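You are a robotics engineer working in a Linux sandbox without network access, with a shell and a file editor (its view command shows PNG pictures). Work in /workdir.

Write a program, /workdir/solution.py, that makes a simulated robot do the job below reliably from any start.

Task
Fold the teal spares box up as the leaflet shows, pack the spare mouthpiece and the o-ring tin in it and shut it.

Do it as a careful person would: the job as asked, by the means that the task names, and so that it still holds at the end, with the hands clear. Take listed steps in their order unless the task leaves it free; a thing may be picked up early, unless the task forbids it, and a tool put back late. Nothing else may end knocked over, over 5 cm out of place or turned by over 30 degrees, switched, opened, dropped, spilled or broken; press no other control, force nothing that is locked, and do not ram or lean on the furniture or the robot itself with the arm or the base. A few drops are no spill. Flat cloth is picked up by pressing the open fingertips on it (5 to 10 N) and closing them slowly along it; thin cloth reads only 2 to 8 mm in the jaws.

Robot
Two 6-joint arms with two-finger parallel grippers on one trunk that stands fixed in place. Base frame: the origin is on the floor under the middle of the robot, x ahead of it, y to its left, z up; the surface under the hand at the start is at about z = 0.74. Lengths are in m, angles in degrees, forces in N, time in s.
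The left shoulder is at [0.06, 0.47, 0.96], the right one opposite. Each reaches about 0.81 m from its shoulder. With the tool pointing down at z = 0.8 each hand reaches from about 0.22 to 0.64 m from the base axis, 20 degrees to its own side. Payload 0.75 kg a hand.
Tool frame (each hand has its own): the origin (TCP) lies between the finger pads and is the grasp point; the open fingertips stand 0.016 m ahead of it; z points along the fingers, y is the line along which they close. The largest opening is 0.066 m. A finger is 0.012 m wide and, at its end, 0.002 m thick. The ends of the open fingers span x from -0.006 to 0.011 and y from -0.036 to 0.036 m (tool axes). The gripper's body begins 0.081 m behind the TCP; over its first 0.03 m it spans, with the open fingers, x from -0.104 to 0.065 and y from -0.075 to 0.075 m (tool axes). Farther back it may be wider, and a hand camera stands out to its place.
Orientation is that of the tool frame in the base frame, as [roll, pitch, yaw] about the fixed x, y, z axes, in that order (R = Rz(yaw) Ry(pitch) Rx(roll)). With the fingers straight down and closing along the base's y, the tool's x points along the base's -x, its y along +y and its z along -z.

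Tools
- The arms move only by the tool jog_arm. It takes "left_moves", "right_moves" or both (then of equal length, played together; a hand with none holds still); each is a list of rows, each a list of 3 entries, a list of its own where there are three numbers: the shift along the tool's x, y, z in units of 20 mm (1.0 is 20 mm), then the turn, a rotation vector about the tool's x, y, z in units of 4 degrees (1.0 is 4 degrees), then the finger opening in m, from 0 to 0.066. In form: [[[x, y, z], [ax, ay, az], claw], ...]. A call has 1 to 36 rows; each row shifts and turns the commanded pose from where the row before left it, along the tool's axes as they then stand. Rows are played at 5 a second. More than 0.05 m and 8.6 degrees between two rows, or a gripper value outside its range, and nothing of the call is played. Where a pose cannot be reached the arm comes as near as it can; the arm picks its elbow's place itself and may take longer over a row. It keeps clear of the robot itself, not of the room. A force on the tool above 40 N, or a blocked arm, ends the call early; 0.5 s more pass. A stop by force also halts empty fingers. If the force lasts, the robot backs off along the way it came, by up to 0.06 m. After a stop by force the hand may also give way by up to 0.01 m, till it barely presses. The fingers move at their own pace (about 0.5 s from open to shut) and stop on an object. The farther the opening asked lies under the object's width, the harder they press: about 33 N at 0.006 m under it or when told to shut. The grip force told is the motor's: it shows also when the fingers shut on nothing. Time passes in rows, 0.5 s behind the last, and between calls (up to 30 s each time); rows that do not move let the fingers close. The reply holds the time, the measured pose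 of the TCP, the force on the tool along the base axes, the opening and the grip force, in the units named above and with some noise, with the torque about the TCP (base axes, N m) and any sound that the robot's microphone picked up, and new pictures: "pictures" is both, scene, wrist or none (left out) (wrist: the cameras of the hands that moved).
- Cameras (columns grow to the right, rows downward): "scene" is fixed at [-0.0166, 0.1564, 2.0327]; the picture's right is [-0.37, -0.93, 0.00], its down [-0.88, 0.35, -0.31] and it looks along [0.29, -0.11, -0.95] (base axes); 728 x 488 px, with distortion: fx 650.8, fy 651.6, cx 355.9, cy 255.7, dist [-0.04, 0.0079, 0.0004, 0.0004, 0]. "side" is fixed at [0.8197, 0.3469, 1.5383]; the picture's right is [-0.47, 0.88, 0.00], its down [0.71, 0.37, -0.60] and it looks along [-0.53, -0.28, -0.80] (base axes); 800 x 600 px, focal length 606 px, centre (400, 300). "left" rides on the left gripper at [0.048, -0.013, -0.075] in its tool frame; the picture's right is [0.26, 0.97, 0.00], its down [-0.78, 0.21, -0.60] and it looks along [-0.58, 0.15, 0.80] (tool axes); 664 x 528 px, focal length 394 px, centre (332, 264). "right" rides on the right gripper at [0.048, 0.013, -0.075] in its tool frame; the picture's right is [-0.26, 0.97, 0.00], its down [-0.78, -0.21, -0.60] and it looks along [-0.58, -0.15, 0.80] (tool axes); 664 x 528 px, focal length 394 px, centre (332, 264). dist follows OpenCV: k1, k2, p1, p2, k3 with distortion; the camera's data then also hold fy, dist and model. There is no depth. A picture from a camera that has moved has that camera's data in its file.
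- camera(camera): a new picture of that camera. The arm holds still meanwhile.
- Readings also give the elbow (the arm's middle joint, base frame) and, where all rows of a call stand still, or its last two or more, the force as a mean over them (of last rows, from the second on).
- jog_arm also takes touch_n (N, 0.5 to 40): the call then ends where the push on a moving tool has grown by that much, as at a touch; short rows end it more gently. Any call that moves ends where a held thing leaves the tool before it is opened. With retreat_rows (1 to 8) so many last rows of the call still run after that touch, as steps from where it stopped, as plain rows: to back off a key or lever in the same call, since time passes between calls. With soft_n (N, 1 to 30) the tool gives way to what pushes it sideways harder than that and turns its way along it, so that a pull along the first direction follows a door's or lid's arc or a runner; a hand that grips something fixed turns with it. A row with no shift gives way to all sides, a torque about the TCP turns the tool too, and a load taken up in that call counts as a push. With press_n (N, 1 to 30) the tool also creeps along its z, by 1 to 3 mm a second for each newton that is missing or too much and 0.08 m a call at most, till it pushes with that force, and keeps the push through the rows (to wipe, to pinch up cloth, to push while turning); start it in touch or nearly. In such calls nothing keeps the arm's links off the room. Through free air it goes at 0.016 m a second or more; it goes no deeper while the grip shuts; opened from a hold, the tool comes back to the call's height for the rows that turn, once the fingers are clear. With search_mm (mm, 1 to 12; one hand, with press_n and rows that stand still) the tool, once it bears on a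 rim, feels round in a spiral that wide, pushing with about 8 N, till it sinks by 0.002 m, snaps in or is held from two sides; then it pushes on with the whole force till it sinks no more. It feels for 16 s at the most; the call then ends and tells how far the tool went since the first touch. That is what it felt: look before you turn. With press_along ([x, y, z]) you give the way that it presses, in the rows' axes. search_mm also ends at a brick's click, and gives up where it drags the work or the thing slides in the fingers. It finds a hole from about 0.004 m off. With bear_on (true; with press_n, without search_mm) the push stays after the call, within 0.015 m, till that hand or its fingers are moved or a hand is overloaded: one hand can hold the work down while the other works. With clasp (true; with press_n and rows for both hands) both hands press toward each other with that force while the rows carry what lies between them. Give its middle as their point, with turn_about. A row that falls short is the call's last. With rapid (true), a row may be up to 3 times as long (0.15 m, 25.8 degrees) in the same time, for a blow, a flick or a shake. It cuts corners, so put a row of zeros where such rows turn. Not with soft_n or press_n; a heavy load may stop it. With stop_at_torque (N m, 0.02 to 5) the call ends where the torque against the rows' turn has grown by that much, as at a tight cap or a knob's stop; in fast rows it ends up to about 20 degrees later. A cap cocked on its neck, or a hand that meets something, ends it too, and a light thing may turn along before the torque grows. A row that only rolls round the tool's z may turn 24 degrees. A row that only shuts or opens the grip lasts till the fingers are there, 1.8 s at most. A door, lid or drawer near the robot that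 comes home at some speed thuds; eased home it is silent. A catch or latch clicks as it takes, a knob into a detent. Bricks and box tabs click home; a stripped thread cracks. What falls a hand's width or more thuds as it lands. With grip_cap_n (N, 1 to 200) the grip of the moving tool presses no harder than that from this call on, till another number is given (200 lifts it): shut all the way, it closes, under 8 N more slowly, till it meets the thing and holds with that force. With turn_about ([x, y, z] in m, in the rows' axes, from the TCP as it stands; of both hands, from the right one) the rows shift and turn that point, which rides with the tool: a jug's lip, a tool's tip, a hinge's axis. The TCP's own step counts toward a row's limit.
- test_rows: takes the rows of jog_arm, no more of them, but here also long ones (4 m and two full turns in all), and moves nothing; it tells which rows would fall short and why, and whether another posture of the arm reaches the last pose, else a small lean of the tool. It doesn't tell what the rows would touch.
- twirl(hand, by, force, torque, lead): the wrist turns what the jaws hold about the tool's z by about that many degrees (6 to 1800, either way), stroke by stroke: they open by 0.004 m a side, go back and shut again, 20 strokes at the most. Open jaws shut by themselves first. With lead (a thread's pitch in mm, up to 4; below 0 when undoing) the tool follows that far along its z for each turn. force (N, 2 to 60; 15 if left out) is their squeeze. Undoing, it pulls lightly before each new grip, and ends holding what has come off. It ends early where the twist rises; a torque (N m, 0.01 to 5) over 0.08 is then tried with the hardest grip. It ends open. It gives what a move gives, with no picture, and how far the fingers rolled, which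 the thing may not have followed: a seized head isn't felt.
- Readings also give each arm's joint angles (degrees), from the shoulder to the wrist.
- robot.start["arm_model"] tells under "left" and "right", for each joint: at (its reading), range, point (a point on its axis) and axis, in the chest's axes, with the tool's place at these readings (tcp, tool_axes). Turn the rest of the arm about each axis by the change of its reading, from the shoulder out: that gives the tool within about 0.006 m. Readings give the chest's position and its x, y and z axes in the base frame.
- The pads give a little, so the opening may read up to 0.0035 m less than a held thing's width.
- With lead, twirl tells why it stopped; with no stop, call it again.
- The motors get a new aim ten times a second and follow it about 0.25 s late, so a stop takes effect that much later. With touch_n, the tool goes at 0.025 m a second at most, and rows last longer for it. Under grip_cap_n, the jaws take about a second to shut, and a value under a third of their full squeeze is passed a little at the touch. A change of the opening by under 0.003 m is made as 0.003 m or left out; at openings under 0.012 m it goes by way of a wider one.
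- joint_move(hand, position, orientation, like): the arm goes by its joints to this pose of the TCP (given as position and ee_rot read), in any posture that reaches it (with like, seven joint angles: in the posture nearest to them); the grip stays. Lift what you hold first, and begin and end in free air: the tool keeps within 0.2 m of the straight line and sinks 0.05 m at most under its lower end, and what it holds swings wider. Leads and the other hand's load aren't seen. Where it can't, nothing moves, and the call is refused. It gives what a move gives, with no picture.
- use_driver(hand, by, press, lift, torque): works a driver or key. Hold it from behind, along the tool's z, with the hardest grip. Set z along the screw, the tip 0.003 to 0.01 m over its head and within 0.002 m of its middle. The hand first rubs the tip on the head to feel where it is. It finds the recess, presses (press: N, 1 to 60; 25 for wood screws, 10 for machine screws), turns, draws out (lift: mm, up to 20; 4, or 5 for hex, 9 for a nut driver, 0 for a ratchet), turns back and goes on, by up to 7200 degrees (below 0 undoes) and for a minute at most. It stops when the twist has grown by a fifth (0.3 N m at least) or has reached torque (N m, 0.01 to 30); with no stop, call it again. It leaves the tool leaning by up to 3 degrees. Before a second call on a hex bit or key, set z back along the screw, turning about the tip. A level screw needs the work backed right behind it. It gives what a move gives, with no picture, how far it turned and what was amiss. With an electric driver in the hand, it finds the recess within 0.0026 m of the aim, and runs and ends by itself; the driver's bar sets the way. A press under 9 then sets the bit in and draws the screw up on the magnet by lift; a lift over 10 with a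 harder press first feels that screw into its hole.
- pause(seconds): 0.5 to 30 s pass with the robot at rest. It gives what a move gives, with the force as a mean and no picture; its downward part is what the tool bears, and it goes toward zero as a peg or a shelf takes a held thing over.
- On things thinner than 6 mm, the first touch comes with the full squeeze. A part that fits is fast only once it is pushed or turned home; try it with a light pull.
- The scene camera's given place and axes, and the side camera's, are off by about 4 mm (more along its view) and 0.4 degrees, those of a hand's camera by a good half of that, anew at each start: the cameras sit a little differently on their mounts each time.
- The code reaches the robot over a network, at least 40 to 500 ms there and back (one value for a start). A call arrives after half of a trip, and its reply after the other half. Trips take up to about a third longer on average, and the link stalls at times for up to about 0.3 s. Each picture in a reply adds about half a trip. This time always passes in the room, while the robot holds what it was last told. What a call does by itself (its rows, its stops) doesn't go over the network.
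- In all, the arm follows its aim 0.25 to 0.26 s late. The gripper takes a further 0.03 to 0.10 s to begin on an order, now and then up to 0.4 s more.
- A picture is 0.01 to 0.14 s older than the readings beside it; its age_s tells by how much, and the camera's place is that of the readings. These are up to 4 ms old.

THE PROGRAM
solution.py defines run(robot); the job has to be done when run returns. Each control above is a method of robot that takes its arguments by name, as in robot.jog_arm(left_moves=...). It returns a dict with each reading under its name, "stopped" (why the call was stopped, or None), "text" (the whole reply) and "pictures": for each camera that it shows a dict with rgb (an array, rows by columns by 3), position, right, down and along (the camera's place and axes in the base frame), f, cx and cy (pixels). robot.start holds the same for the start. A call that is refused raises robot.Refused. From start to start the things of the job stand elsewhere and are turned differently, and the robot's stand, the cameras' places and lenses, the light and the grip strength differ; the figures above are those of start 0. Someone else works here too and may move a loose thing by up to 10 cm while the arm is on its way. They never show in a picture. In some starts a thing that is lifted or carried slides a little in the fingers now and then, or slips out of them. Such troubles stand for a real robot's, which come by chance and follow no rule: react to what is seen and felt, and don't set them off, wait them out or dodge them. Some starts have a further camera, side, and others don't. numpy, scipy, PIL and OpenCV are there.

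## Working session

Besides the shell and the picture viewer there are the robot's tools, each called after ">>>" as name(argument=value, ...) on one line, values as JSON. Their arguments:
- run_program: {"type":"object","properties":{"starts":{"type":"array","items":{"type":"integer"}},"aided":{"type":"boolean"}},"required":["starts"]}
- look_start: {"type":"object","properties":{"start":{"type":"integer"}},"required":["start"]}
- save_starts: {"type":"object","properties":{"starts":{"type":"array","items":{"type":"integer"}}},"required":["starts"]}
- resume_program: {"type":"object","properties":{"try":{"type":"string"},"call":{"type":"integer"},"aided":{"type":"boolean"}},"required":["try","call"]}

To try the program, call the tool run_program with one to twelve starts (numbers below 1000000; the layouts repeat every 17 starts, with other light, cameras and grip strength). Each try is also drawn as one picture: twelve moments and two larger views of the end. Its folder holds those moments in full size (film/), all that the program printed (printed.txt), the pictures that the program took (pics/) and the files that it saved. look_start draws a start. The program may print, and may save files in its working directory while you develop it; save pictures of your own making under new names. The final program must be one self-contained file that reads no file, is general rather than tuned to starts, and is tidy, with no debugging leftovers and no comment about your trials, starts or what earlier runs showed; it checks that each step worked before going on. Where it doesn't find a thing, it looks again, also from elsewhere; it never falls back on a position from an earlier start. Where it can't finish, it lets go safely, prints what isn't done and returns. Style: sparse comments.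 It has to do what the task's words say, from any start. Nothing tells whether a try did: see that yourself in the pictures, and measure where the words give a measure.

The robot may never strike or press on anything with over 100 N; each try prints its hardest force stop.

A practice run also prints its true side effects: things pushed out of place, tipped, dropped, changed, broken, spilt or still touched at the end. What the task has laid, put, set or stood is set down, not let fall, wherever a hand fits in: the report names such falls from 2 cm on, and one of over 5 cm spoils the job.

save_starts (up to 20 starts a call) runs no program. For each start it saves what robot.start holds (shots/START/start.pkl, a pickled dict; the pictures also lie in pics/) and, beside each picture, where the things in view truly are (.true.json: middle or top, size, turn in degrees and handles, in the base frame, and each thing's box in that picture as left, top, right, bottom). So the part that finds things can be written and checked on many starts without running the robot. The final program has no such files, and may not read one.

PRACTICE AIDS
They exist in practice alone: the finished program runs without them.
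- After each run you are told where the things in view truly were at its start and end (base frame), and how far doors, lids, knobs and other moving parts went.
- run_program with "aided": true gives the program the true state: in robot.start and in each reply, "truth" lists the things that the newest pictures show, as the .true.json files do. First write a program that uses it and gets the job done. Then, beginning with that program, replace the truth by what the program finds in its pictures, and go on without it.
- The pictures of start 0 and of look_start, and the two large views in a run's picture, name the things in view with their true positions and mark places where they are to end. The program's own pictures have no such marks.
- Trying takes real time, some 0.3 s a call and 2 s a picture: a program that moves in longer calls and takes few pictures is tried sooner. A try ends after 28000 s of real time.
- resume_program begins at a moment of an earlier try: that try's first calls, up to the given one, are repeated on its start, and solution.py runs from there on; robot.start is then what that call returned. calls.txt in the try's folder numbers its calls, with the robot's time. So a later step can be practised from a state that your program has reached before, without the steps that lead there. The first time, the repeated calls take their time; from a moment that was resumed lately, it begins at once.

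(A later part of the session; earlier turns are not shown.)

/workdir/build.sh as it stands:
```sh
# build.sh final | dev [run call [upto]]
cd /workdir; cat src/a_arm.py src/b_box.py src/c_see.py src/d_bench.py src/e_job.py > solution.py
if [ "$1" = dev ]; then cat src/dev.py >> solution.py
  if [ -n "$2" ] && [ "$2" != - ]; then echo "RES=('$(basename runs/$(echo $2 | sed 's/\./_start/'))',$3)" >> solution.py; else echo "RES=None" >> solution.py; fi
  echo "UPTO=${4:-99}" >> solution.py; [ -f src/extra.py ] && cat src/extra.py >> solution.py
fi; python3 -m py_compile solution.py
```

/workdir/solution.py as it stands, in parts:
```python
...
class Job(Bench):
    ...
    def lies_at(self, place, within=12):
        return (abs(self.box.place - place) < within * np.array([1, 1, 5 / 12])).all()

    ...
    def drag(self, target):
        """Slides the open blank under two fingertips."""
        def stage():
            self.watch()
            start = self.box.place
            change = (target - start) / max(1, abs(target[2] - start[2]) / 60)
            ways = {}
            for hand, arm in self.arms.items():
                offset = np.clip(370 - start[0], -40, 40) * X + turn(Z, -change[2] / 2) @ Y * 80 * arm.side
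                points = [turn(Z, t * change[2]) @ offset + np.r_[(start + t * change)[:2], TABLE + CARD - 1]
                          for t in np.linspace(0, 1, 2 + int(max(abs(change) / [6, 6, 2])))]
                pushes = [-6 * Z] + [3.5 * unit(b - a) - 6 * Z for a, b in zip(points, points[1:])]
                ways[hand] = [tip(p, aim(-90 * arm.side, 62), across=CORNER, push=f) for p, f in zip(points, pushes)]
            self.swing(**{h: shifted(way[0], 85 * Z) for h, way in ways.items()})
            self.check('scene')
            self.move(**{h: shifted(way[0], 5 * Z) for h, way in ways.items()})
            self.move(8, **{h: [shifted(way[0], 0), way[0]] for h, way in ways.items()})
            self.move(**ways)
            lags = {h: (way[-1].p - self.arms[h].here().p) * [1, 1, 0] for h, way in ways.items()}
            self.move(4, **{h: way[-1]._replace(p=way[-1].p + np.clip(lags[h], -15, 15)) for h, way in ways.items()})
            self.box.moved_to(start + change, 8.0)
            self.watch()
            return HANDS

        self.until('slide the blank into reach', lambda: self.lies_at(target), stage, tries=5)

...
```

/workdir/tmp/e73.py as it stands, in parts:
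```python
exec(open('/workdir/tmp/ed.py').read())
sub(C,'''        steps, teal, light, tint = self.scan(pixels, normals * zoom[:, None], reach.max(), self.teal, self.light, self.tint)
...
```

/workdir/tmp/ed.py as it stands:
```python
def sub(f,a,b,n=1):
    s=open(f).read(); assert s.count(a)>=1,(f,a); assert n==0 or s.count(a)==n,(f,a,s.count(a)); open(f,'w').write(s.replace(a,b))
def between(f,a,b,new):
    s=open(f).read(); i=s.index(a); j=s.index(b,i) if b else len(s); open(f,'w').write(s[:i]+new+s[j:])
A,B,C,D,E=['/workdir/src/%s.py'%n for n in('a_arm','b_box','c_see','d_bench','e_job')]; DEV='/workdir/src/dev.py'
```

View /workdir/runs/080_start66/film.png

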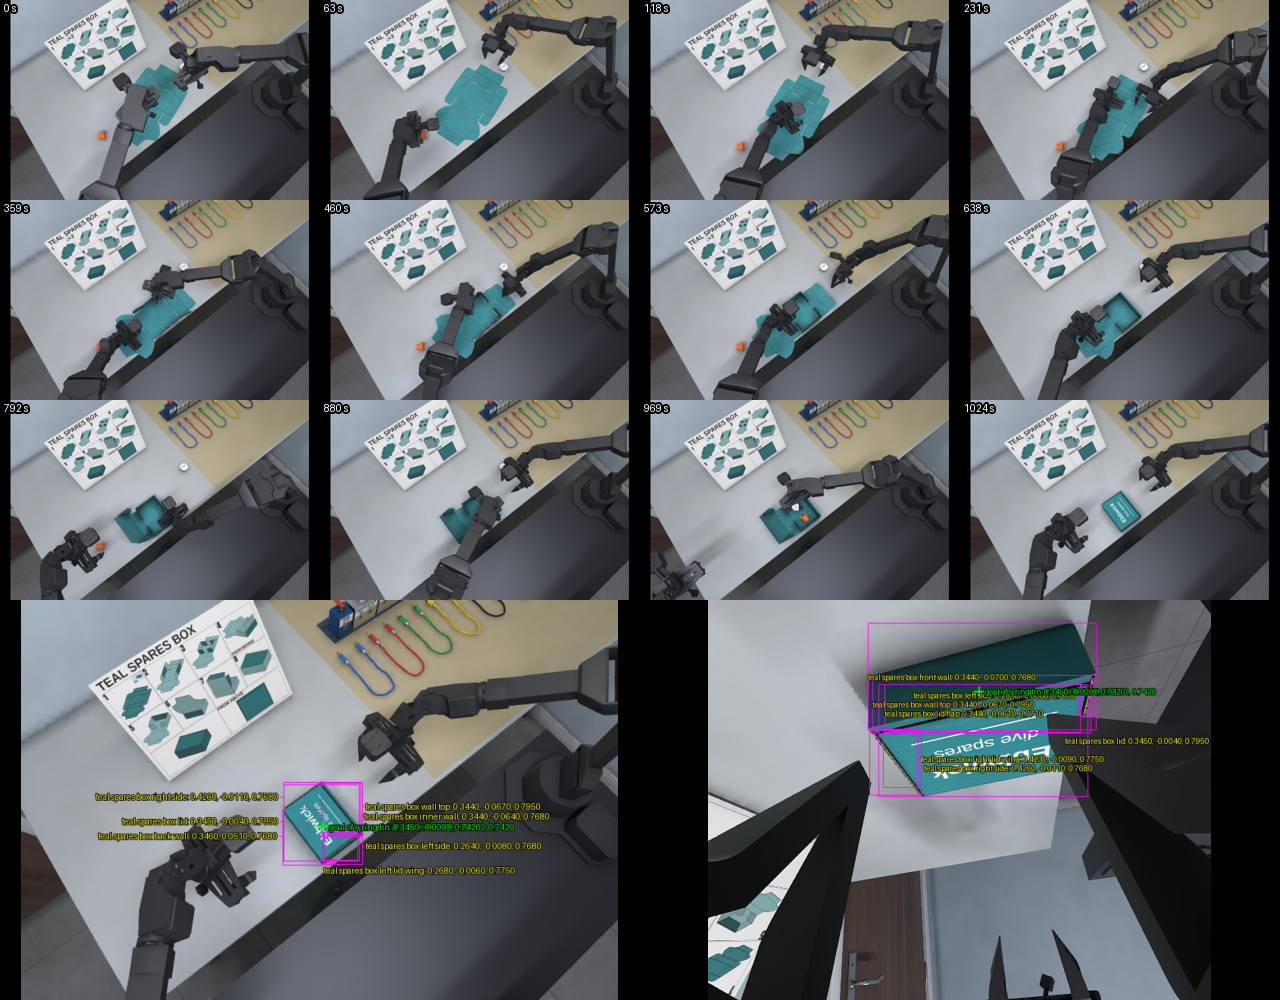

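```bash
cd /workdir && cat > tmp/e1.py <<'EOF'
exec(open('/workdir/tmp/ed.py').read())
sub(E,"lambda: self.lies_at(target), stage, tries=5)","lambda: self.lies_at(target), stage, tries=9)")
s=open(A).read()
if not s.startswith('"""'):
    open(A,'w').write('"""Folds the teal spares box, packs the mouthpiece and the o-ring tin in it and shuts it."""\n'+s)
EOF
python3 tmp/e1.py; sh build.sh final; cp -r src old/src_081; wc -l solution.py; awk 'length>120' solution.py | wc -l; grep -n "#" solution.py | cut -c1-150; grep -n "truth\|open(\|pickle\|import " solution.py; python3 -m pyflakes solution.py 2>&1 | head
```

```text
1493 solution.py
0
12:# Lengths are in mm and angles in degrees; metres appear only at the robot's interface.
15:STAND = 208.0  # Up to this x, the robot's stand overhangs the table.
60:# ---------------------------------------------------------------- arms
284:# ---------------------------------------------------------------- the box
285:# Box frame: u across the box, v toward the lid, w up from the table. Names end in the sign of u.
378:# ---------------------------------------------------------------- seeing
381:HOUSING = np.array([-80.0, 0.0, -105.0])  # A light-coloured part on top of each hand that may hide an edge.
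382:# An estimate with, for each panel, the counts of edge points that bear it out and that don't.
405:        # A cold colour cast would make grey things look teal.
735:# ---------------------------------------------------------------- moving and looking round the box
935:            # A thing that has rolled over in the jaws hangs lower.
947:# ---------------------------------------------------------------- the job
1168:            # The fingertip stays on the inner wall; sliding over a crease, it could catch in it.
1173:            # The lower finger backs the front wall. The upper one rolls the inner wall over, from the crease
1174:            # outward, so that the first of the two creases bends first.
1411:            # The fingers stay high enough for the gripper's body to clear the table.
1456:            # Turned like this, the blank leaves room for a hand beside either side wall.
2:import re
3:from collections import namedtuple
4:from functools import partial
6:import cv2
7:import numpy as np
8:from scipy.ndimage import map_coordinates
9:from scipy.optimize import least_squares
10:from scipy.spatial.transform import Rotation
python3.13: No module named pyflakes
```

>>> run_program(starts=[72,73,74,75,76,77,78,79,80,81,82,83])

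```text
start 72: the program ran to its end; ended at 1156 s after 558 calls; force stops 0; side effects: none; picture: runs/081_start72/film.png
truly, at the start (base frame, m): teal spares box middle [0.404, 0.055, 0.741], turned -15.0 degrees; spare mouthpiece middle [0.45, 0.399, 0.749], turned -6.0 degrees; teal spares box inside top [0.405, 0.056, 0.742], turned -15.0 degrees; o-ring tin middle [0.459, -0.164, 0.748], turned -66.0 degrees; teal spares box wall top middle [0.374, -0.057, 0.741], turned to -0.0 degrees (shut 90.0, open 0.0); teal spares box front wall middle [0.382, -0.029, 0.741], turned to -0.0 degrees (shut 90.0, open 0.0); teal spares box inner wall middle [0.367, -0.085, 0.741], turned to -0.0 degrees (shut 90.0, open 0.0); teal spares box left front ear middle [0.278, -0.001, 0.741], turned to -0.0 degrees (shut 90.0, open 0.0); teal spares box left lid wing middle [0.355, 0.247, 0.741], turned to 0.0 degrees (shut 90.0, open 0.0); teal spares box left side middle [0.3, 0.083, 0.741], turned to -0.0 degrees (shut 90.0, open 0.0); teal spares box right front ear middle [0.486, -0.056, 0.741], turned to -0.0 degrees (shut 90.0, open 0.0); teal spares box left back ear middle [0.322, 0.166, 0.741], turned to 0.0 degrees (shut 90.0, open 0.0); teal spares box lid middle [0.448, 0.219, 0.741], turned to -0.0 degrees (shut 90.0, open 0.0); teal spares box right side middle [0.509, 0.027, 0.741], turned to -0.0 degrees (shut 90.0, open 0.0); teal spares box back wall middle [0.427, 0.139, 0.741], turned to -0.0 degrees (shut 90.0, open 0.0); teal spares box lid flap middle [0.468, 0.295, 0.741], turned to -0.0 degrees (shut 90.0, open 0.0)
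truly, at the end (base frame, m): teal spares box middle [0.348, -0.005, 0.741], turned -1.0 degrees; spare mouthpiece middle [0.31, 0.002, 0.763], turned 89.0 degrees; teal spares box inside top [0.348, -0.004, 0.742], turned -1.0 degrees; o-ring tin middle [0.382, -0.005, 0.75], turned -67.0 degrees; teal spares box wall top middle [0.347, -0.063, 0.795], turned to 90.6 degrees (shut 90.0, open 0.0); teal spares box front wall middle [0.347, -0.065, 0.768], turned to 89.5 degrees (shut 90.0, open 0.0); teal spares box inner wall middle [0.347, -0.06, 0.768], turned to 88.6 degrees (shut 90.0, open 0.0); teal spares box lid flap middle [0.347, -0.057, 0.77], turned to 86.5 degrees (shut 90.0, open 0.0); teal spares box right front ear middle [0.399, -0.063, 0.768], turned to 89.6 degrees (shut 90.0, open 0.0); teal spares box left front ear middle [0.295, -0.062, 0.768], turned to 89.6 degrees (shut 90.0, open 0.0); teal spares box lid middle [0.348, 0.0, 0.794], turned to 93.4 degrees (shut 90.0, open 0.0); teal spares box right lid wing middle [0.425, -0.004, 0.774], turned to 89.4 degrees (shut 90.0, open 0.0); teal spares box left lid wing middle [0.27, -0.001, 0.774], turned to 90.1 degrees (shut 90.0, open 0.0); teal spares box right side middle [0.429, -0.006, 0.768], turned to 89.5 degrees (shut 90.0, open 0.0); teal spares box left side middle [0.267, -0.004, 0.768], turned to 89.5 degrees (shut 90.0, open 0.0); teal spares box back wall middle [0.349, 0.055, 0.768], turned to 87.8 degrees (shut 90.0, open 0.0)
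truly, parts that move: teal spares box wall top turns from 90 (shut) to 0 (open) degrees: -0 at the start, -0.8 to 101.5 on the way, 90.6 at the end; teal spares box front wall turns from 90 (shut) to 0 (open) degrees: -0 at the start, -0.1 to 90.4 on the way, 89.5 at the end; teal spares box inner wall turns from 90 (shut) to 0 (open) degrees: -0 at the start, -0 to 101.7 on the way, 88.6 at the end; teal spares box left front ear turns from 90 (shut) to 0 (open) degrees: -0 at the start, -25.1 to 150.3 on the way, 89.6 at the end; teal spares box left lid wing turns from 90 (shut) to 0 (open) degrees: 0 at the start, 0 to 152.6 on the way, 90.1 at the end; teal spares box left side turns from 90 (shut) to 0 (open) degrees: -0 at the start, -0 to 148.1 on the way, 89.5 at the end; teal spares box right front ear turns from 90 (shut) to 0 (open) degrees: -0 at the start, -23.8 to 149.6 on the way, 89.6 at the end; teal spares box left back ear turns from 90 (shut) to 0 (open) degrees: 0 at the start, -25.1 to 149.5 on the way, 89.5 at the end
pack the mouthpiece: the mouthpiece slipped from the fingers
The box is folded, packed and shut.

start 73: the program ran to its end; ended at 935 s after 473 calls; force stops 0; side effects: none; picture: runs/081_start73/film.png
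truly, at the start (base frame, m): teal spares box middle [0.323, 0.05, 0.741], turned 28.0 degrees; spare mouthpiece middle [0.398, 0.337, 0.749], turned -25.0 degrees; teal spares box inside top [0.322, 0.051, 0.742], turned 28.0 degrees; o-ring tin middle [0.378, -0.184, 0.748], turned -99.0 degrees; teal spares box right lid wing middle [0.328, 0.248, 0.741], turned to 0.0 degrees (shut 90.0, open 0.0); teal spares box right back ear middle [0.378, 0.176, 0.741], turned to 0.0 degrees (shut 90.0, open 0.0); teal spares box lid middle [0.243, 0.2, 0.741], turned to -0.0 degrees (shut 90.0, open 0.0); teal spares box lid flap middle [0.207, 0.27, 0.741], turned to -0.0 degrees (shut 90.0, open 0.0); teal spares box left front ear middle [0.268, -0.077, 0.741], turned to -0.0 degrees (shut 90.0, open 0.0); teal spares box back wall middle [0.282, 0.127, 0.741], turned to -0.0 degrees (shut 90.0, open 0.0); teal spares box right side middle [0.418, 0.101, 0.741], turned to -0.0 degrees (shut 90.0, open 0.0); teal spares box left side middle [0.227, -0.001, 0.741], turned to -0.0 degrees (shut 90.0, open 0.0); teal spares box front wall middle [0.364, -0.027, 0.741], turned to -0.0 degrees (shut 90.0, open 0.0); teal spares box wall top middle [0.377, -0.053, 0.741], turned to -0.0 degrees (shut 90.0, open 0.0); teal spares box inner wall middle [0.391, -0.078, 0.741], turned to -0.0 degrees (shut 90.0, open 0.0); teal spares box left back ear middle [0.187, 0.075, 0.741], turned to 0.0 degrees (shut 90.0, open 0.0)
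truly, at the end (base frame, m): teal spares box middle [0.348, -0.008, 0.741], turned -1.0 degrees; spare mouthpiece middle [0.314, -0.004, 0.751], turned 92.0 degrees; teal spares box inside top [0.348, -0.006, 0.742], turned -1.0 degrees; o-ring tin middle [0.383, -0.008, 0.75], turned -102.0 degrees; teal spares box wall top middle [0.347, -0.065, 0.795], turned to 90.2 degrees (shut 90.0, open 0.0); teal spares box front wall middle [0.347, -0.067, 0.768], turned to 89.5 degrees (shut 90.0, open 0.0); teal spares box inner wall middle [0.347, -0.062, 0.768], turned to 89.3 degrees (shut 90.0, open 0.0); teal spares box lid flap middle [0.347, -0.059, 0.77], turned to 86.5 degrees (shut 90.0, open 0.0); teal spares box right front ear middle [0.399, -0.066, 0.768], turned to 89.6 degrees (shut 90.0, open 0.0); teal spares box left front ear middle [0.295, -0.064, 0.768], turned to 89.6 degrees (shut 90.0, open 0.0); teal spares box lid middle [0.348, -0.002, 0.794], turned to 93.2 degrees (shut 90.0, open 0.0); teal spares box right lid wing middle [0.426, -0.006, 0.774], turned to 89.4 degrees (shut 90.0, open 0.0); teal spares box left lid wing middle [0.27, -0.004, 0.774], turned to 89.1 degrees (shut 90.0, open 0.0); teal spares box right side middle [0.429, -0.009, 0.768], turned to 89.6 degrees (shut 90.0, open 0.0); teal spares box left side middle [0.267, -0.007, 0.768], turned to 89.6 degrees (shut 90.0, open 0.0); teal spares box back wall middle [0.349, 0.053, 0.768], turned to 87.8 degrees (shut 90.0, open 0.0)
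truly, parts that move: teal spares box right lid wing turns from 90 (shut) to 0 (open) degrees: 0 at the start, 0 to 152.1 on the way, 89.4 at the end; teal spares box right back ear turns from 90 (shut) to 0 (open) degrees: 0 at the start, -20.1 to 149.3 on the way, 89.5 at the end; teal spares box lid turns from 90 (shut) to 0 (open) degrees: -0 at the start, -0.4 to 93.2 on the way, 93.2 at the end; teal spares box lid flap turns from 90 (shut) to 0 (open) degrees: -0 at the start, -13 to 114.3 on the way, 86.5 at the end; teal spares box left front ear turns from 90 (shut) to 0 (open) degrees: -0 at the start, -27.7 to 150.1 on the way, 89.6 at the end; teal spares box back wall turns from 90 (shut) to 0 (open) degrees: -0 at the start, -1.6 to 90.5 on the way, 87.8 at the end; teal spares box right side turns from 90 (shut) to 0 (open) degrees: -0 at the start, -0 to 146.5 on the way, 89.6 at the end; teal spares box left side turns from 90 (shut) to 0 (open) degrees: -0 at the start, -0 to 149.1 on the way, 89.6 at the end
The box is folded, packed and shut.

start 74: the program ran to its end; ended at 973 s after 514 calls; force stops 0; side effects: none; picture: runs/081_start74/film.png
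truly, at the start (base frame, m): teal spares box middle [0.371, -0.112, 0.741], turned 0.0 degrees; spare mouthpiece middle [0.346, 0.234, 0.749], turned -3.0 degrees; teal spares box inside top [0.371, -0.111, 0.742], turned 0.0 degrees; o-ring tin middle [0.37, -0.315, 0.748], turned -90.0 degrees; teal spares box left lid wing middle [0.275, 0.061, 0.741], turned to 0.0 degrees (shut 90.0, open 0.0); teal spares box inner wall middle [0.37, -0.257, 0.741], turned to -0.0 degrees (shut 90.0, open 0.0); teal spares box wall top middle [0.37, -0.228, 0.741], turned to -0.0 degrees (shut 90.0, open 0.0); teal spares box front wall middle [0.371, -0.199, 0.741], turned to -0.0 degrees (shut 90.0, open 0.0); teal spares box lid middle [0.372, 0.057, 0.741], turned to -0.0 degrees (shut 90.0, open 0.0); teal spares box left back ear middle [0.264, -0.026, 0.741], turned to 0.0 degrees (shut 90.0, open 0.0); teal spares box lid flap middle [0.373, 0.136, 0.741], turned to -0.0 degrees (shut 90.0, open 0.0); teal spares box left front ear middle [0.263, -0.198, 0.741], turned to -0.0 degrees (shut 90.0, open 0.0); teal spares box back wall middle [0.372, -0.026, 0.741], turned to -0.0 degrees (shut 90.0, open 0.0); teal spares box right front ear middle [0.478, -0.2, 0.741], turned to -0.0 degrees (shut 90.0, open 0.0); teal spares box left side middle [0.263, -0.112, 0.741], turned to -0.0 degrees (shut 90.0, open 0.0); teal spares box right lid wing middle [0.47, 0.06, 0.741], turned to 0.0 degrees (shut 90.0, open 0.0)
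truly, at the end (base frame, m): teal spares box middle [0.354, -0.007, 0.741], turned -1.0 degrees; spare mouthpiece middle [0.329, -0.004, 0.751], turned 89.0 degrees; teal spares box inside top [0.354, -0.006, 0.742], turned -1.0 degrees; o-ring tin middle [0.389, -0.004, 0.75], turned -91.0 degrees; teal spares box wall top middle [0.353, -0.065, 0.795], turned to 90.3 degrees (shut 90.0, open 0.0); teal spares box front wall middle [0.353, -0.067, 0.768], turned to 89.5 degrees (shut 90.0, open 0.0); teal spares box inner wall middle [0.353, -0.062, 0.768], turned to 88.9 degrees (shut 90.0, open 0.0); teal spares box lid flap middle [0.353, -0.059, 0.77], turned to 86.8 degrees (shut 90.0, open 0.0); teal spares box right front ear middle [0.405, -0.066, 0.768], turned to 89.6 degrees (shut 90.0, open 0.0); teal spares box left front ear middle [0.301, -0.064, 0.768], turned to 89.6 degrees (shut 90.0, open 0.0); teal spares box lid middle [0.354, -0.002, 0.794], turned to 93.0 degrees (shut 90.0, open 0.0); teal spares box right lid wing middle [0.431, -0.006, 0.774], turned to 89.9 degrees (shut 90.0, open 0.0); teal spares box left lid wing middle [0.277, -0.003, 0.774], turned to 90.4 degrees (shut 90.0, open 0.0); teal spares box right side middle [0.435, -0.009, 0.768], turned to 89.8 degrees (shut 90.0, open 0.0); teal spares box left side middle [0.273, -0.006, 0.768], turned to 89.9 degrees (shut 90.0, open 0.0); teal spares box back wall middle [0.355, 0.053, 0.768], turned to 87.8 degrees (shut 90.0, open 0.0)
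truly, parts that move: teal spares box left lid wing turns from 90 (shut) to 0 (open) degrees: 0 at the start, 0 to 152.8 on the way, 90.4 at the end; teal spares box inner wall turns from 90 (shut) to 0 (open) degrees: -0 at the start, -0 to 107.6 on the way, 88.9 at the end; teal spares box wall top turns from 90 (shut) to 0 (open) degrees: -0 at the start, -0.7 to 101.6 on the way, 90.3 at the end; teal spares box front wall turns from 90 (shut) to 0 (open) degrees: -0 at the start, -4.4 to 90.5 on the way, 89.5 at the end; teal spares box lid turns from 90 (shut) to 0 (open) degrees: -0 at the start, -0.3 to 93 on the way, 93 at the end; teal spares box left back ear turns from 90 (shut) to 0 (open) degrees: 0 at the start, -33.1 to 149.9 on the way, 89.5 at the end; teal spares box lid flap turns from 90 (shut) to 0 (open) degrees: -0 at the start, -15.9 to 122.8 on the way, 86.8 at the end; teal spares box left front ear turns from 90 (shut) to 0 (open) degrees: -0 at the start, -33.1 to 149.8 on the way, 89.6 at the end
pack the mouthpiece: the mouthpiece was missed
The box is folded, packed and shut.

start 75: the program ran to its end; ended at 1100 s after 557 calls; force stops 1, the hardest at 40 N; side effects: none; picture: runs/081_start75/film.png
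truly, at the start (base frame, m): teal spares box middle [0.384, 0.059, 0.741], turned -34.0 degrees; spare mouthpiece middle [0.39, 0.362, 0.749], turned -5.0 degrees; teal spares box inside top [0.385, 0.06, 0.742], turned -34.0 degrees; o-ring tin middle [0.389, -0.169, 0.748], turned -80.0 degrees; teal spares box inner wall middle [0.304, -0.062, 0.741], turned to -0.0 degrees (shut 90.0, open 0.0); teal spares box wall top middle [0.32, -0.038, 0.741], turned to -0.0 degrees (shut 90.0, open 0.0); teal spares box front wall middle [0.336, -0.014, 0.741], turned to -0.0 degrees (shut 90.0, open 0.0); teal spares box left lid wing middle [0.398, 0.257, 0.741], turned to 0.0 degrees (shut 90.0, open 0.0); teal spares box left front ear middle [0.246, 0.046, 0.741], turned to -0.0 degrees (shut 90.0, open 0.0); teal spares box right front ear middle [0.426, -0.073, 0.741], turned to -0.0 degrees (shut 90.0, open 0.0); teal spares box left back ear middle [0.342, 0.19, 0.741], turned to 0.0 degrees (shut 90.0, open 0.0); teal spares box lid middle [0.478, 0.2, 0.741], turned to -0.0 degrees (shut 90.0, open 0.0); teal spares box lid flap middle [0.521, 0.266, 0.741], turned to -0.0 degrees (shut 90.0, open 0.0); teal spares box left side middle [0.294, 0.118, 0.741], turned to -0.0 degrees (shut 90.0, open 0.0); teal spares box back wall middle [0.432, 0.131, 0.741], turned to -0.0 degrees (shut 90.0, open 0.0); teal spares box right side middle [0.474, -0.001, 0.741], turned to -0.0 degrees (shut 90.0, open 0.0)
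truly, at the end (base frame, m): teal spares box middle [0.344, 0.002, 0.741], turned 4.0 degrees; spare mouthpiece middle [0.39, 0.362, 0.749], turned -5.0 degrees; teal spares box inside top [0.344, 0.003, 0.742], turned 4.0 degrees; o-ring tin middle [0.324, -0.277, 0.748], turned -79.0 degrees; teal spares box inner wall middle [0.354, -0.138, 0.756], turned to 28.9 degrees (shut 90.0, open 0.0); teal spares box lid middle [0.331, 0.171, 0.741], turned to -0.0 degrees (shut 90.0, open 0.0); teal spares box left back ear middle [0.278, 0.056, 0.775], turned to 87.6 degrees (shut 90.0, open 0.0); teal spares box wall top middle [0.352, -0.114, 0.741], turned to 4.8 degrees (shut 90.0, open 0.0); teal spares box right back ear middle [0.393, 0.064, 0.769], turned to 88.1 degrees (shut 90.0, open 0.0); teal spares box left front ear middle [0.264, -0.09, 0.767], turned to 4.8 degrees (shut 90.0, open 0.0); teal spares box right front ear middle [0.401, -0.053, 0.769], turned to 85.8 degrees (shut 90.0, open 0.0); teal spares box back wall middle [0.337, 0.089, 0.741], turned to 0.0 degrees (shut 90.0, open 0.0); teal spares box lid flap middle [0.325, 0.25, 0.741], turned to 0.2 degrees (shut 90.0, open 0.0); teal spares box front wall middle [0.35, -0.084, 0.741], turned to -0.0 degrees (shut 90.0, open 0.0); teal spares box right lid wing middle [0.428, 0.182, 0.741], turned to 0.4 degrees (shut 90.0, open 0.0); teal spares box left lid wing middle [0.234, 0.167, 0.741], turned to 0.4 degrees (shut 90.0, open 0.0)
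truly, parts that move: teal spares box inner wall turns from 90 (shut) to 0 (open) degrees: -0 at the start, -0.1 to 39.8 on the way, 28.9 at the end; teal spares box wall top turns from 90 (shut) to 0 (open) degrees: -0 at the start, -0.8 to 19.8 on the way, 4.8 at the end; teal spares box front wall turns from 90 (shut) to 0 (open) degrees: -0 at the start, -0.7 to 1.8 on the way, -0 at the end; teal spares box left lid wing turns from 90 (shut) to 0 (open) degrees: 0 at the start, 0 to 0.6 on the way, 0.4 at the end; teal spares box left front ear turns from 90 (shut) to 0 (open) degrees: -0 at the start, -27.7 to 17.5 on the way, 4.8 at the end; teal spares box right front ear turns from 90 (shut) to 0 (open) degrees: -0 at the start, -21.5 to 148.1 on the way, 85.8 at the end; teal spares box left back ear turns from 90 (shut) to 0 (open) degrees: 0 at the start, -27.7 to 150.4 on the way, 87.6 at the end; teal spares box lid turns from 90 (shut) to 0 (open) degrees: -0 at the start, -0.4 to 4 on the way, -0 at the end
fold an ear: stopped in row 17 (left hand): the force on the tool passed its limit at 40 N (the readings are from after the stop); the commanded pose is now the measured one
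Stopped: could not latch the front wall. Not done: latch the front wall; fold the back wall, wings and flap; pack the mouthpiece; pack the tin; shut the lid.

start 76: the program ran to its end; ended at 1337 s after 594 calls; force stops 0; side effects: none; picture: runs/081_start76/film.png
truly, at the start (base frame, m): teal spares box middle [0.478, -0.002, 0.741], turned -10.0 degrees; spare mouthpiece middle [0.455, 0.326, 0.749], turned 5.0 degrees; teal spares box inside top [0.478, 0.0, 0.742], turned -10.0 degrees; o-ring tin middle [0.46, -0.217, 0.748], turned -93.0 degrees; teal spares box left lid wing middle [0.412, 0.185, 0.741], turned to 0.0 degrees (shut 90.0, open 0.0); teal spares box left back ear middle [0.387, 0.102, 0.741], turned to 0.0 degrees (shut 90.0, open 0.0); teal spares box lid middle [0.507, 0.166, 0.741], turned to -0.0 degrees (shut 90.0, open 0.0); teal spares box lid flap middle [0.521, 0.243, 0.741], turned to -0.0 degrees (shut 90.0, open 0.0); teal spares box back wall middle [0.493, 0.084, 0.741], turned to -0.0 degrees (shut 90.0, open 0.0); teal spares box left side middle [0.371, 0.017, 0.741], turned to -0.0 degrees (shut 90.0, open 0.0); teal spares box left front ear middle [0.357, -0.068, 0.741], turned to -0.0 degrees (shut 90.0, open 0.0); teal spares box inner wall middle [0.453, -0.145, 0.741], turned to -0.0 degrees (shut 90.0, open 0.0); teal spares box wall top middle [0.458, -0.116, 0.741], turned to -0.0 degrees (shut 90.0, open 0.0); teal spares box right lid wing middle [0.604, 0.152, 0.741], turned to 0.0 degrees (shut 90.0, open 0.0); teal spares box front wall middle [0.463, -0.087, 0.741], turned to -0.0 degrees (shut 90.0, open 0.0); teal spares box right back ear middle [0.599, 0.065, 0.741],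 turned to 0.0 degrees (shut 90.0, open 0.0)
truly, at the end (base frame, m): teal spares box middle [0.35, -0.003, 0.741], turned -1.0 degrees; spare mouthpiece middle [0.322, 0.003, 0.751], turned 89.0 degrees; teal spares box inside top [0.35, -0.002, 0.742], turned -1.0 degrees; o-ring tin middle [0.385, -0.006, 0.75], turned -99.0 degrees; teal spares box wall top middle [0.349, -0.061, 0.795], turned to 90.7 degrees (shut 90.0, open 0.0); teal spares box front wall middle [0.349, -0.063, 0.768], turned to 89.5 degrees (shut 90.0, open 0.0); teal spares box inner wall middle [0.349, -0.058, 0.768], turned to 88.6 degrees (shut 90.0, open 0.0); teal spares box lid flap middle [0.349, -0.055, 0.766], turned to 86.9 degrees (shut 90.0, open 0.0); teal spares box right front ear middle [0.401, -0.062, 0.768], turned to 89.6 degrees (shut 90.0, open 0.0); teal spares box left front ear middle [0.297, -0.06, 0.768], turned to 89.6 degrees (shut 90.0, open 0.0); teal spares box lid middle [0.35, 0.0, 0.792], turned to 93.2 degrees (shut 90.0, open 0.0); teal spares box right lid wing middle [0.428, -0.003, 0.772], turned to 89.1 degrees (shut 90.0, open 0.0); teal spares box left lid wing middle [0.272, -0.001, 0.772], turned to 89.1 degrees (shut 90.0, open 0.0); teal spares box right side middle [0.431, -0.005, 0.768], turned to 89.5 degrees (shut 90.0, open 0.0); teal spares box left side middle [0.268, -0.002, 0.768], turned to 89.5 degrees (shut 90.0, open 0.0); teal spares box back wall middle [0.351, 0.056, 0.768], turned to 89.9 degrees (shut 90.0, open 0.0)
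truly, parts that move: teal spares box left lid wing turns from 90 (shut) to 0 (open) degrees: 0 at the start, 0 to 152.1 on the way, 89.1 at the end; teal spares box left back ear turns from 90 (shut) to 0 (open) degrees: 0 at the start, -26.3 to 150.8 on the way, 89.6 at the end; teal spares box lid turns from 90 (shut) to 0 (open) degrees: -0 at the start, -0.4 to 93.2 on the way, 93.2 at the end; teal spares box lid flap turns from 90 (shut) to 0 (open) degrees: -0 at the start, -13.5 to 103.7 on the way, 86.9 at the end; teal spares box back wall turns from 90 (shut) to 0 (open) degrees: -0 at the start, -1.5 to 90.6 on the way, 89.9 at the end; teal spares box left side turns from 90 (shut) to 0 (open) degrees: -0 at the start, -0 to 148.6 on the way, 89.5 at the end; teal spares box left front ear turns from 90 (shut) to 0 (open) degrees: -0 at the start, -26.4 to 149.4 on the way, 89.6 at the end; teal spares box inner wall turns from 90 (shut) to 0 (open) degrees: -0 at the start, -0 to 106.8 on the way, 88.6 at the end
The box is folded, packed and shut.

start 77: the program ran to its end; ended at 915 s after 473 calls; force stops 0; side effects: none; picture: runs/081_start77/film.png
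truly, at the start (base frame, m): teal spares box middle [0.304, 0.042, 0.741], turned 7.0 degrees; spare mouthpiece middle [0.32, 0.355, 0.749], turned 0.0 degrees; teal spares box inside top [0.304, 0.043, 0.742], turned 7.0 degrees; o-ring tin middle [0.341, -0.186, 0.748], turned -64.0 degrees; teal spares box wall top middle [0.318, -0.073, 0.741], turned to -0.0 degrees (shut 90.0, open 0.0); teal spares box inner wall middle [0.322, -0.102, 0.741], turned to -0.0 degrees (shut 90.0, open 0.0); teal spares box front wall middle [0.315, -0.044, 0.741], turned to -0.0 degrees (shut 90.0, open 0.0); teal spares box right front ear middle [0.422, -0.031, 0.741], turned to -0.0 degrees (shut 90.0, open 0.0); teal spares box left front ear middle [0.208, -0.057, 0.741], turned to -0.0 degrees (shut 90.0, open 0.0); teal spares box right side middle [0.411, 0.055, 0.741], turned to -0.0 degrees (shut 90.0, open 0.0); teal spares box left side middle [0.197, 0.029, 0.741], turned to -0.0 degrees (shut 90.0, open 0.0); teal spares box back wall middle [0.294, 0.128, 0.741], turned to -0.0 degrees (shut 90.0, open 0.0); teal spares box right lid wing middle [0.38, 0.225, 0.741], turned to 0.0 degrees (shut 90.0, open 0.0); teal spares box right back ear middle [0.401, 0.14, 0.741], turned to 0.0 degrees (shut 90.0, open 0.0); spares box leaflet middle [0.622, 0.147, 0.873], turned -81.0 degrees; teal spares box left back ear middle [0.187, 0.114, 0.741], turned to 0.0 degrees (shut 90.0, open 0.0)
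truly, at the end (base frame, m): teal spares box middle [0.352, -0.012, 0.741], turned -2.0 degrees; spare mouthpiece middle [0.322, -0.007, 0.751], turned 88.0 degrees; teal spares box inside top [0.352, -0.011, 0.742], turned -2.0 degrees; o-ring tin middle [0.389, -0.011, 0.75], turned -66.0 degrees; teal spares box wall top middle [0.35, -0.069, 0.795], turned to 89.3 degrees (shut 90.0, open 0.0); teal spares box front wall middle [0.35, -0.072, 0.768], turned to 89.5 degrees (shut 90.0, open 0.0); teal spares box inner wall middle [0.35, -0.066, 0.768], turned to 89.9 degrees (shut 90.0, open 0.0); teal spares box lid flap middle [0.35, -0.063, 0.77], turned to 86.7 degrees (shut 90.0, open 0.0); teal spares box right front ear middle [0.402, -0.071, 0.768], turned to 89.6 degrees (shut 90.0, open 0.0); teal spares box left front ear middle [0.298, -0.067, 0.768], turned to 89.6 degrees (shut 90.0, open 0.0); teal spares box lid middle [0.352, -0.006, 0.794], turned to 93.2 degrees (shut 90.0, open 0.0); teal spares box right lid wing middle [0.43, -0.012, 0.774], turned to 89.5 degrees (shut 90.0, open 0.0); teal spares box right side middle [0.433, -0.015, 0.768], turned to 89.5 degrees (shut 90.0, open 0.0); teal spares box left lid wing middle [0.275, -0.006, 0.774], turned to 89.5 degrees (shut 90.0, open 0.0); teal spares box left side middle [0.271, -0.008, 0.768], turned to 89.5 degrees (shut 90.0, open 0.0); teal spares box back wall middle [0.355, 0.049, 0.768], turned to 87.8 degrees (shut 90.0, open 0.0)
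truly, parts that move: teal spares box wall top turns from 90 (shut) to 0 (open) degrees: -0 at the start, -0.8 to 101.1 on the way, 89.3 at the end; teal spares box inner wall turns from 90 (shut) to 0 (open) degrees: -0 at the start, -0 to 107.8 on the way, 89.9 at the end; teal spares box front wall turns from 90 (shut) to 0 (open) degrees: -0 at the start, -1.5 to 90.5 on the way, 89.5 at the end; teal spares box right front ear turns from 90 (shut) to 0 (open) degrees: -0 at the start, -21.7 to 148.6 on the way, 89.6 at the end; teal spares box left front ear turns from 90 (shut) to 0 (open) degrees: -0 at the start, -26.3 to 150.2 on the way, 89.6 at the end; teal spares box right side turns from 90 (shut) to 0 (open) degrees: -0 at the start, -0 to 147 on the way, 89.5 at the end; teal spares box left side turns from 90 (shut) to 0 (open) degrees: -0 at the start, -0 to 148.5 on the way, 89.5 at the end; teal spares box back wall turns from 90 (shut) to 0 (open) degrees: -0 at the start, -1.1 to 90.5 on the way, 87.8 at the end
The box is folded, packed and shut.

start 78: the program ran to its end; ended at 997 s after 484 calls; force stops 0; side effects: none; picture: runs/081_start78/film.png
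truly, at the start (base frame, m): teal spares box middle [0.425, -0.092, 0.741], turned -12.0 degrees; spare mouthpiece middle [0.459, 0.229, 0.749], turned -25.0 degrees; teal spares box inside top [0.425, -0.091, 0.742], turned -12.0 degrees; o-ring tin middle [0.49, -0.318, 0.748], turned -66.0 degrees; teal spares box left lid wing middle [0.367, 0.098, 0.741], turned to 0.0 degrees (shut 90.0, open 0.0); teal spares box inner wall middle [0.394, -0.234, 0.741], turned to -0.0 degrees (shut 90.0, open 0.0); teal spares box left back ear middle [0.338, 0.015, 0.741], turned to 0.0 degrees (shut 90.0, open 0.0); teal spares box wall top middle [0.4, -0.205, 0.741], turned to -0.0 degrees (shut 90.0, open 0.0); teal spares box front wall middle [0.406, -0.177, 0.741], turned to -0.0 degrees (shut 90.0, open 0.0); teal spares box lid middle [0.461, 0.074, 0.741], turned to -0.0 degrees (shut 90.0, open 0.0); teal spares box back wall middle [0.443, -0.007, 0.741], turned to -0.0 degrees (shut 90.0, open 0.0); teal spares box right front ear middle [0.512, -0.2, 0.741], turned to -0.0 degrees (shut 90.0, open 0.0); teal spares box left side middle [0.319, -0.069, 0.741], turned to -0.0 degrees (shut 90.0, open 0.0); teal spares box lid flap middle [0.478, 0.151, 0.741], turned to -0.0 degrees (shut 90.0, open 0.0); teal spares box left front ear middle [0.301, -0.154, 0.741], turned to -0.0 degrees (shut 90.0, open 0.0); teal spares box right side middle [0.531, -0.115, 0.741], turned to -0.0 degrees (shut 90.0, open 0.0)
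truly, at the end (base frame, m): teal spares box middle [0.351, -0.013, 0.741], turned -1.0 degrees; spare mouthpiece middle [0.323, -0.01, 0.751], turned 89.0 degrees; teal spares box inside top [0.351, -0.012, 0.742], turned -1.0 degrees; o-ring tin middle [0.385, -0.011, 0.75], turned -67.0 degrees; teal spares box wall top middle [0.35, -0.07, 0.795], turned to 89.5 degrees (shut 90.0, open 0.0); teal spares box front wall middle [0.35, -0.073, 0.768], turned to 89.5 degrees (shut 90.0, open 0.0); teal spares box inner wall middle [0.35, -0.067, 0.768], turned to 89.8 degrees (shut 90.0, open 0.0); teal spares box lid flap middle [0.35, -0.064, 0.77], turned to 86.4 degrees (shut 90.0, open 0.0); teal spares box right front ear middle [0.402, -0.071, 0.768], turned to 89.6 degrees (shut 90.0, open 0.0); teal spares box left front ear middle [0.298, -0.069, 0.768], turned to 89.6 degrees (shut 90.0, open 0.0); teal spares box lid middle [0.351, -0.007, 0.794], turned to 93.5 degrees (shut 90.0, open 0.0); teal spares box right lid wing middle [0.428, -0.011, 0.774], turned to 90.1 degrees (shut 90.0, open 0.0); teal spares box right side middle [0.432, -0.014, 0.768], turned to 89.8 degrees (shut 90.0, open 0.0); teal spares box left lid wing middle [0.273, -0.009, 0.774], turned to 90.1 degrees (shut 90.0, open 0.0); teal spares box left side middle [0.27, -0.012, 0.768], turned to 90.0 degrees (shut 90.0, open 0.0); teal spares box back wall middle [0.352, 0.048, 0.768], turned to 87.8 degrees (shut 90.0, open 0.0)
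truly, parts that move: teal spares box left lid wing turns from 90 (shut) to 0 (open) degrees: 0 at the start, 0 to 152.1 on the way, 90.1 at the end; teal spares box inner wall turns from 90 (shut) to 0 (open) degrees: -0 at the start, -0 to 107.6 on the way, 89.8 at the end; teal spares box left back ear turns from 90 (shut) to 0 (open) degrees: 0 at the start, -30.7 to 150.2 on the way, 89.5 at the end; teal spares box wall top turns from 90 (shut) to 0 (open) degrees: -0 at the start, -0.7 to 101.4 on the way, 89.5 at the end; teal spares box front wall turns from 90 (shut) to 0 (open) degrees: -0 at the start, -1.4 to 90.5 on the way, 89.5 at the end; teal spares box lid turns from 90 (shut) to 0 (open) degrees: -0 at the start, -0.5 to 93.8 on the way, 93.5 at the end; teal spares box back wall turns from 90 (shut) to 0 (open) degrees: -0 at the start, -1.1 to 90.5 on the way, 87.8 at the end; teal spares box right front ear turns from 90 (shut) to 0 (open) degrees: -0 at the start, -20.7 to 150.3 on the way, 89.6 at the end
The box is folded, packed and shut.

start 79: the program ran to its end; ended at 993 s after 494 calls; force stops 0; side effects: none; picture: runs/081_start79/film.png
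truly, at the start (base frame, m): teal spares box middle [0.389, -0.123, 0.741], turned -1.0 degrees; spare mouthpiece middle [0.337, 0.202, 0.749], turned -10.0 degrees; teal spares box inside top [0.389, -0.122, 0.742], turned -1.0 degrees; o-ring tin middle [0.366, -0.351, 0.748], turned -72.0 degrees; teal spares box inner wall middle [0.387, -0.268, 0.741], turned to -0.0 degrees (shut 90.0, open 0.0); teal spares box wall top middle [0.388, -0.239, 0.741], turned to -0.0 degrees (shut 90.0, open 0.0); teal spares box right front ear middle [0.496, -0.211, 0.741], turned to -0.0 degrees (shut 90.0, open 0.0); blue hose middle [0.502, -0.505, 0.744]; teal spares box front wall middle [0.388, -0.21, 0.741], turned to -0.0 degrees (shut 90.0, open 0.0); blue hose plug middle [0.607, -0.473, 0.747], turned -90.0 degrees; blue hose plug middle [0.607, -0.537, 0.747], turned -90.0 degrees; teal spares box left lid wing middle [0.293, 0.051, 0.741], turned to 0.0 degrees (shut 90.0, open 0.0); teal spares box right side middle [0.497, -0.124, 0.741], turned to -0.0 degrees (shut 90.0, open 0.0); teal spares box left front ear middle [0.28, -0.208, 0.741], turned to -0.0 degrees (shut 90.0, open 0.0); teal spares box left back ear middle [0.282, -0.036, 0.741], turned to 0.0 degrees (shut 90.0, open 0.0); teal spares box lid middle [0.391, 0.047, 0.741], turned to -0.0 degrees (shut 90.0, open 0.0)
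truly, at the end (base frame, m): teal spares box middle [0.354, -0.009, 0.741], turned -1.0 degrees; spare mouthpiece middle [0.323, -0.005, 0.751], turned 90.0 degrees; teal spares box inside top [0.354, -0.008, 0.742], turned -1.0 degrees; o-ring tin middle [0.388, -0.007, 0.75], turned -74.0 degrees; teal spares box wall top middle [0.353, -0.066, 0.795], turned to 90.1 degrees (shut 90.0, open 0.0); teal spares box front wall middle [0.353, -0.069, 0.768], turned to 89.5 degrees (shut 90.0, open 0.0); teal spares box inner wall middle [0.353, -0.064, 0.768], turned to 89.2 degrees (shut 90.0, open 0.0); teal spares box lid flap middle [0.353, -0.06, 0.769], turned to 86.1 degrees (shut 90.0, open 0.0); teal spares box right front ear middle [0.405, -0.067, 0.768], turned to 89.6 degrees (shut 90.0, open 0.0); teal spares box left front ear middle [0.301, -0.065, 0.768], turned to 89.6 degrees (shut 90.0, open 0.0); teal spares box lid middle [0.354, -0.003, 0.793], turned to 93.8 degrees (shut 90.0, open 0.0); teal spares box right lid wing middle [0.432, -0.008, 0.773], turned to 90.2 degrees (shut 90.0, open 0.0); teal spares box right side middle [0.435, -0.011, 0.768], turned to 90.0 degrees (shut 90.0, open 0.0); teal spares box left lid wing middle [0.277, -0.004, 0.773], turned to 90.0 degrees (shut 90.0, open 0.0); teal spares box left side middle [0.273, -0.007, 0.768], turned to 90.0 degrees (shut 90.0, open 0.0); teal spares box back wall middle [0.356, 0.052, 0.768], turned to 87.8 degrees (shut 90.0, open 0.0)
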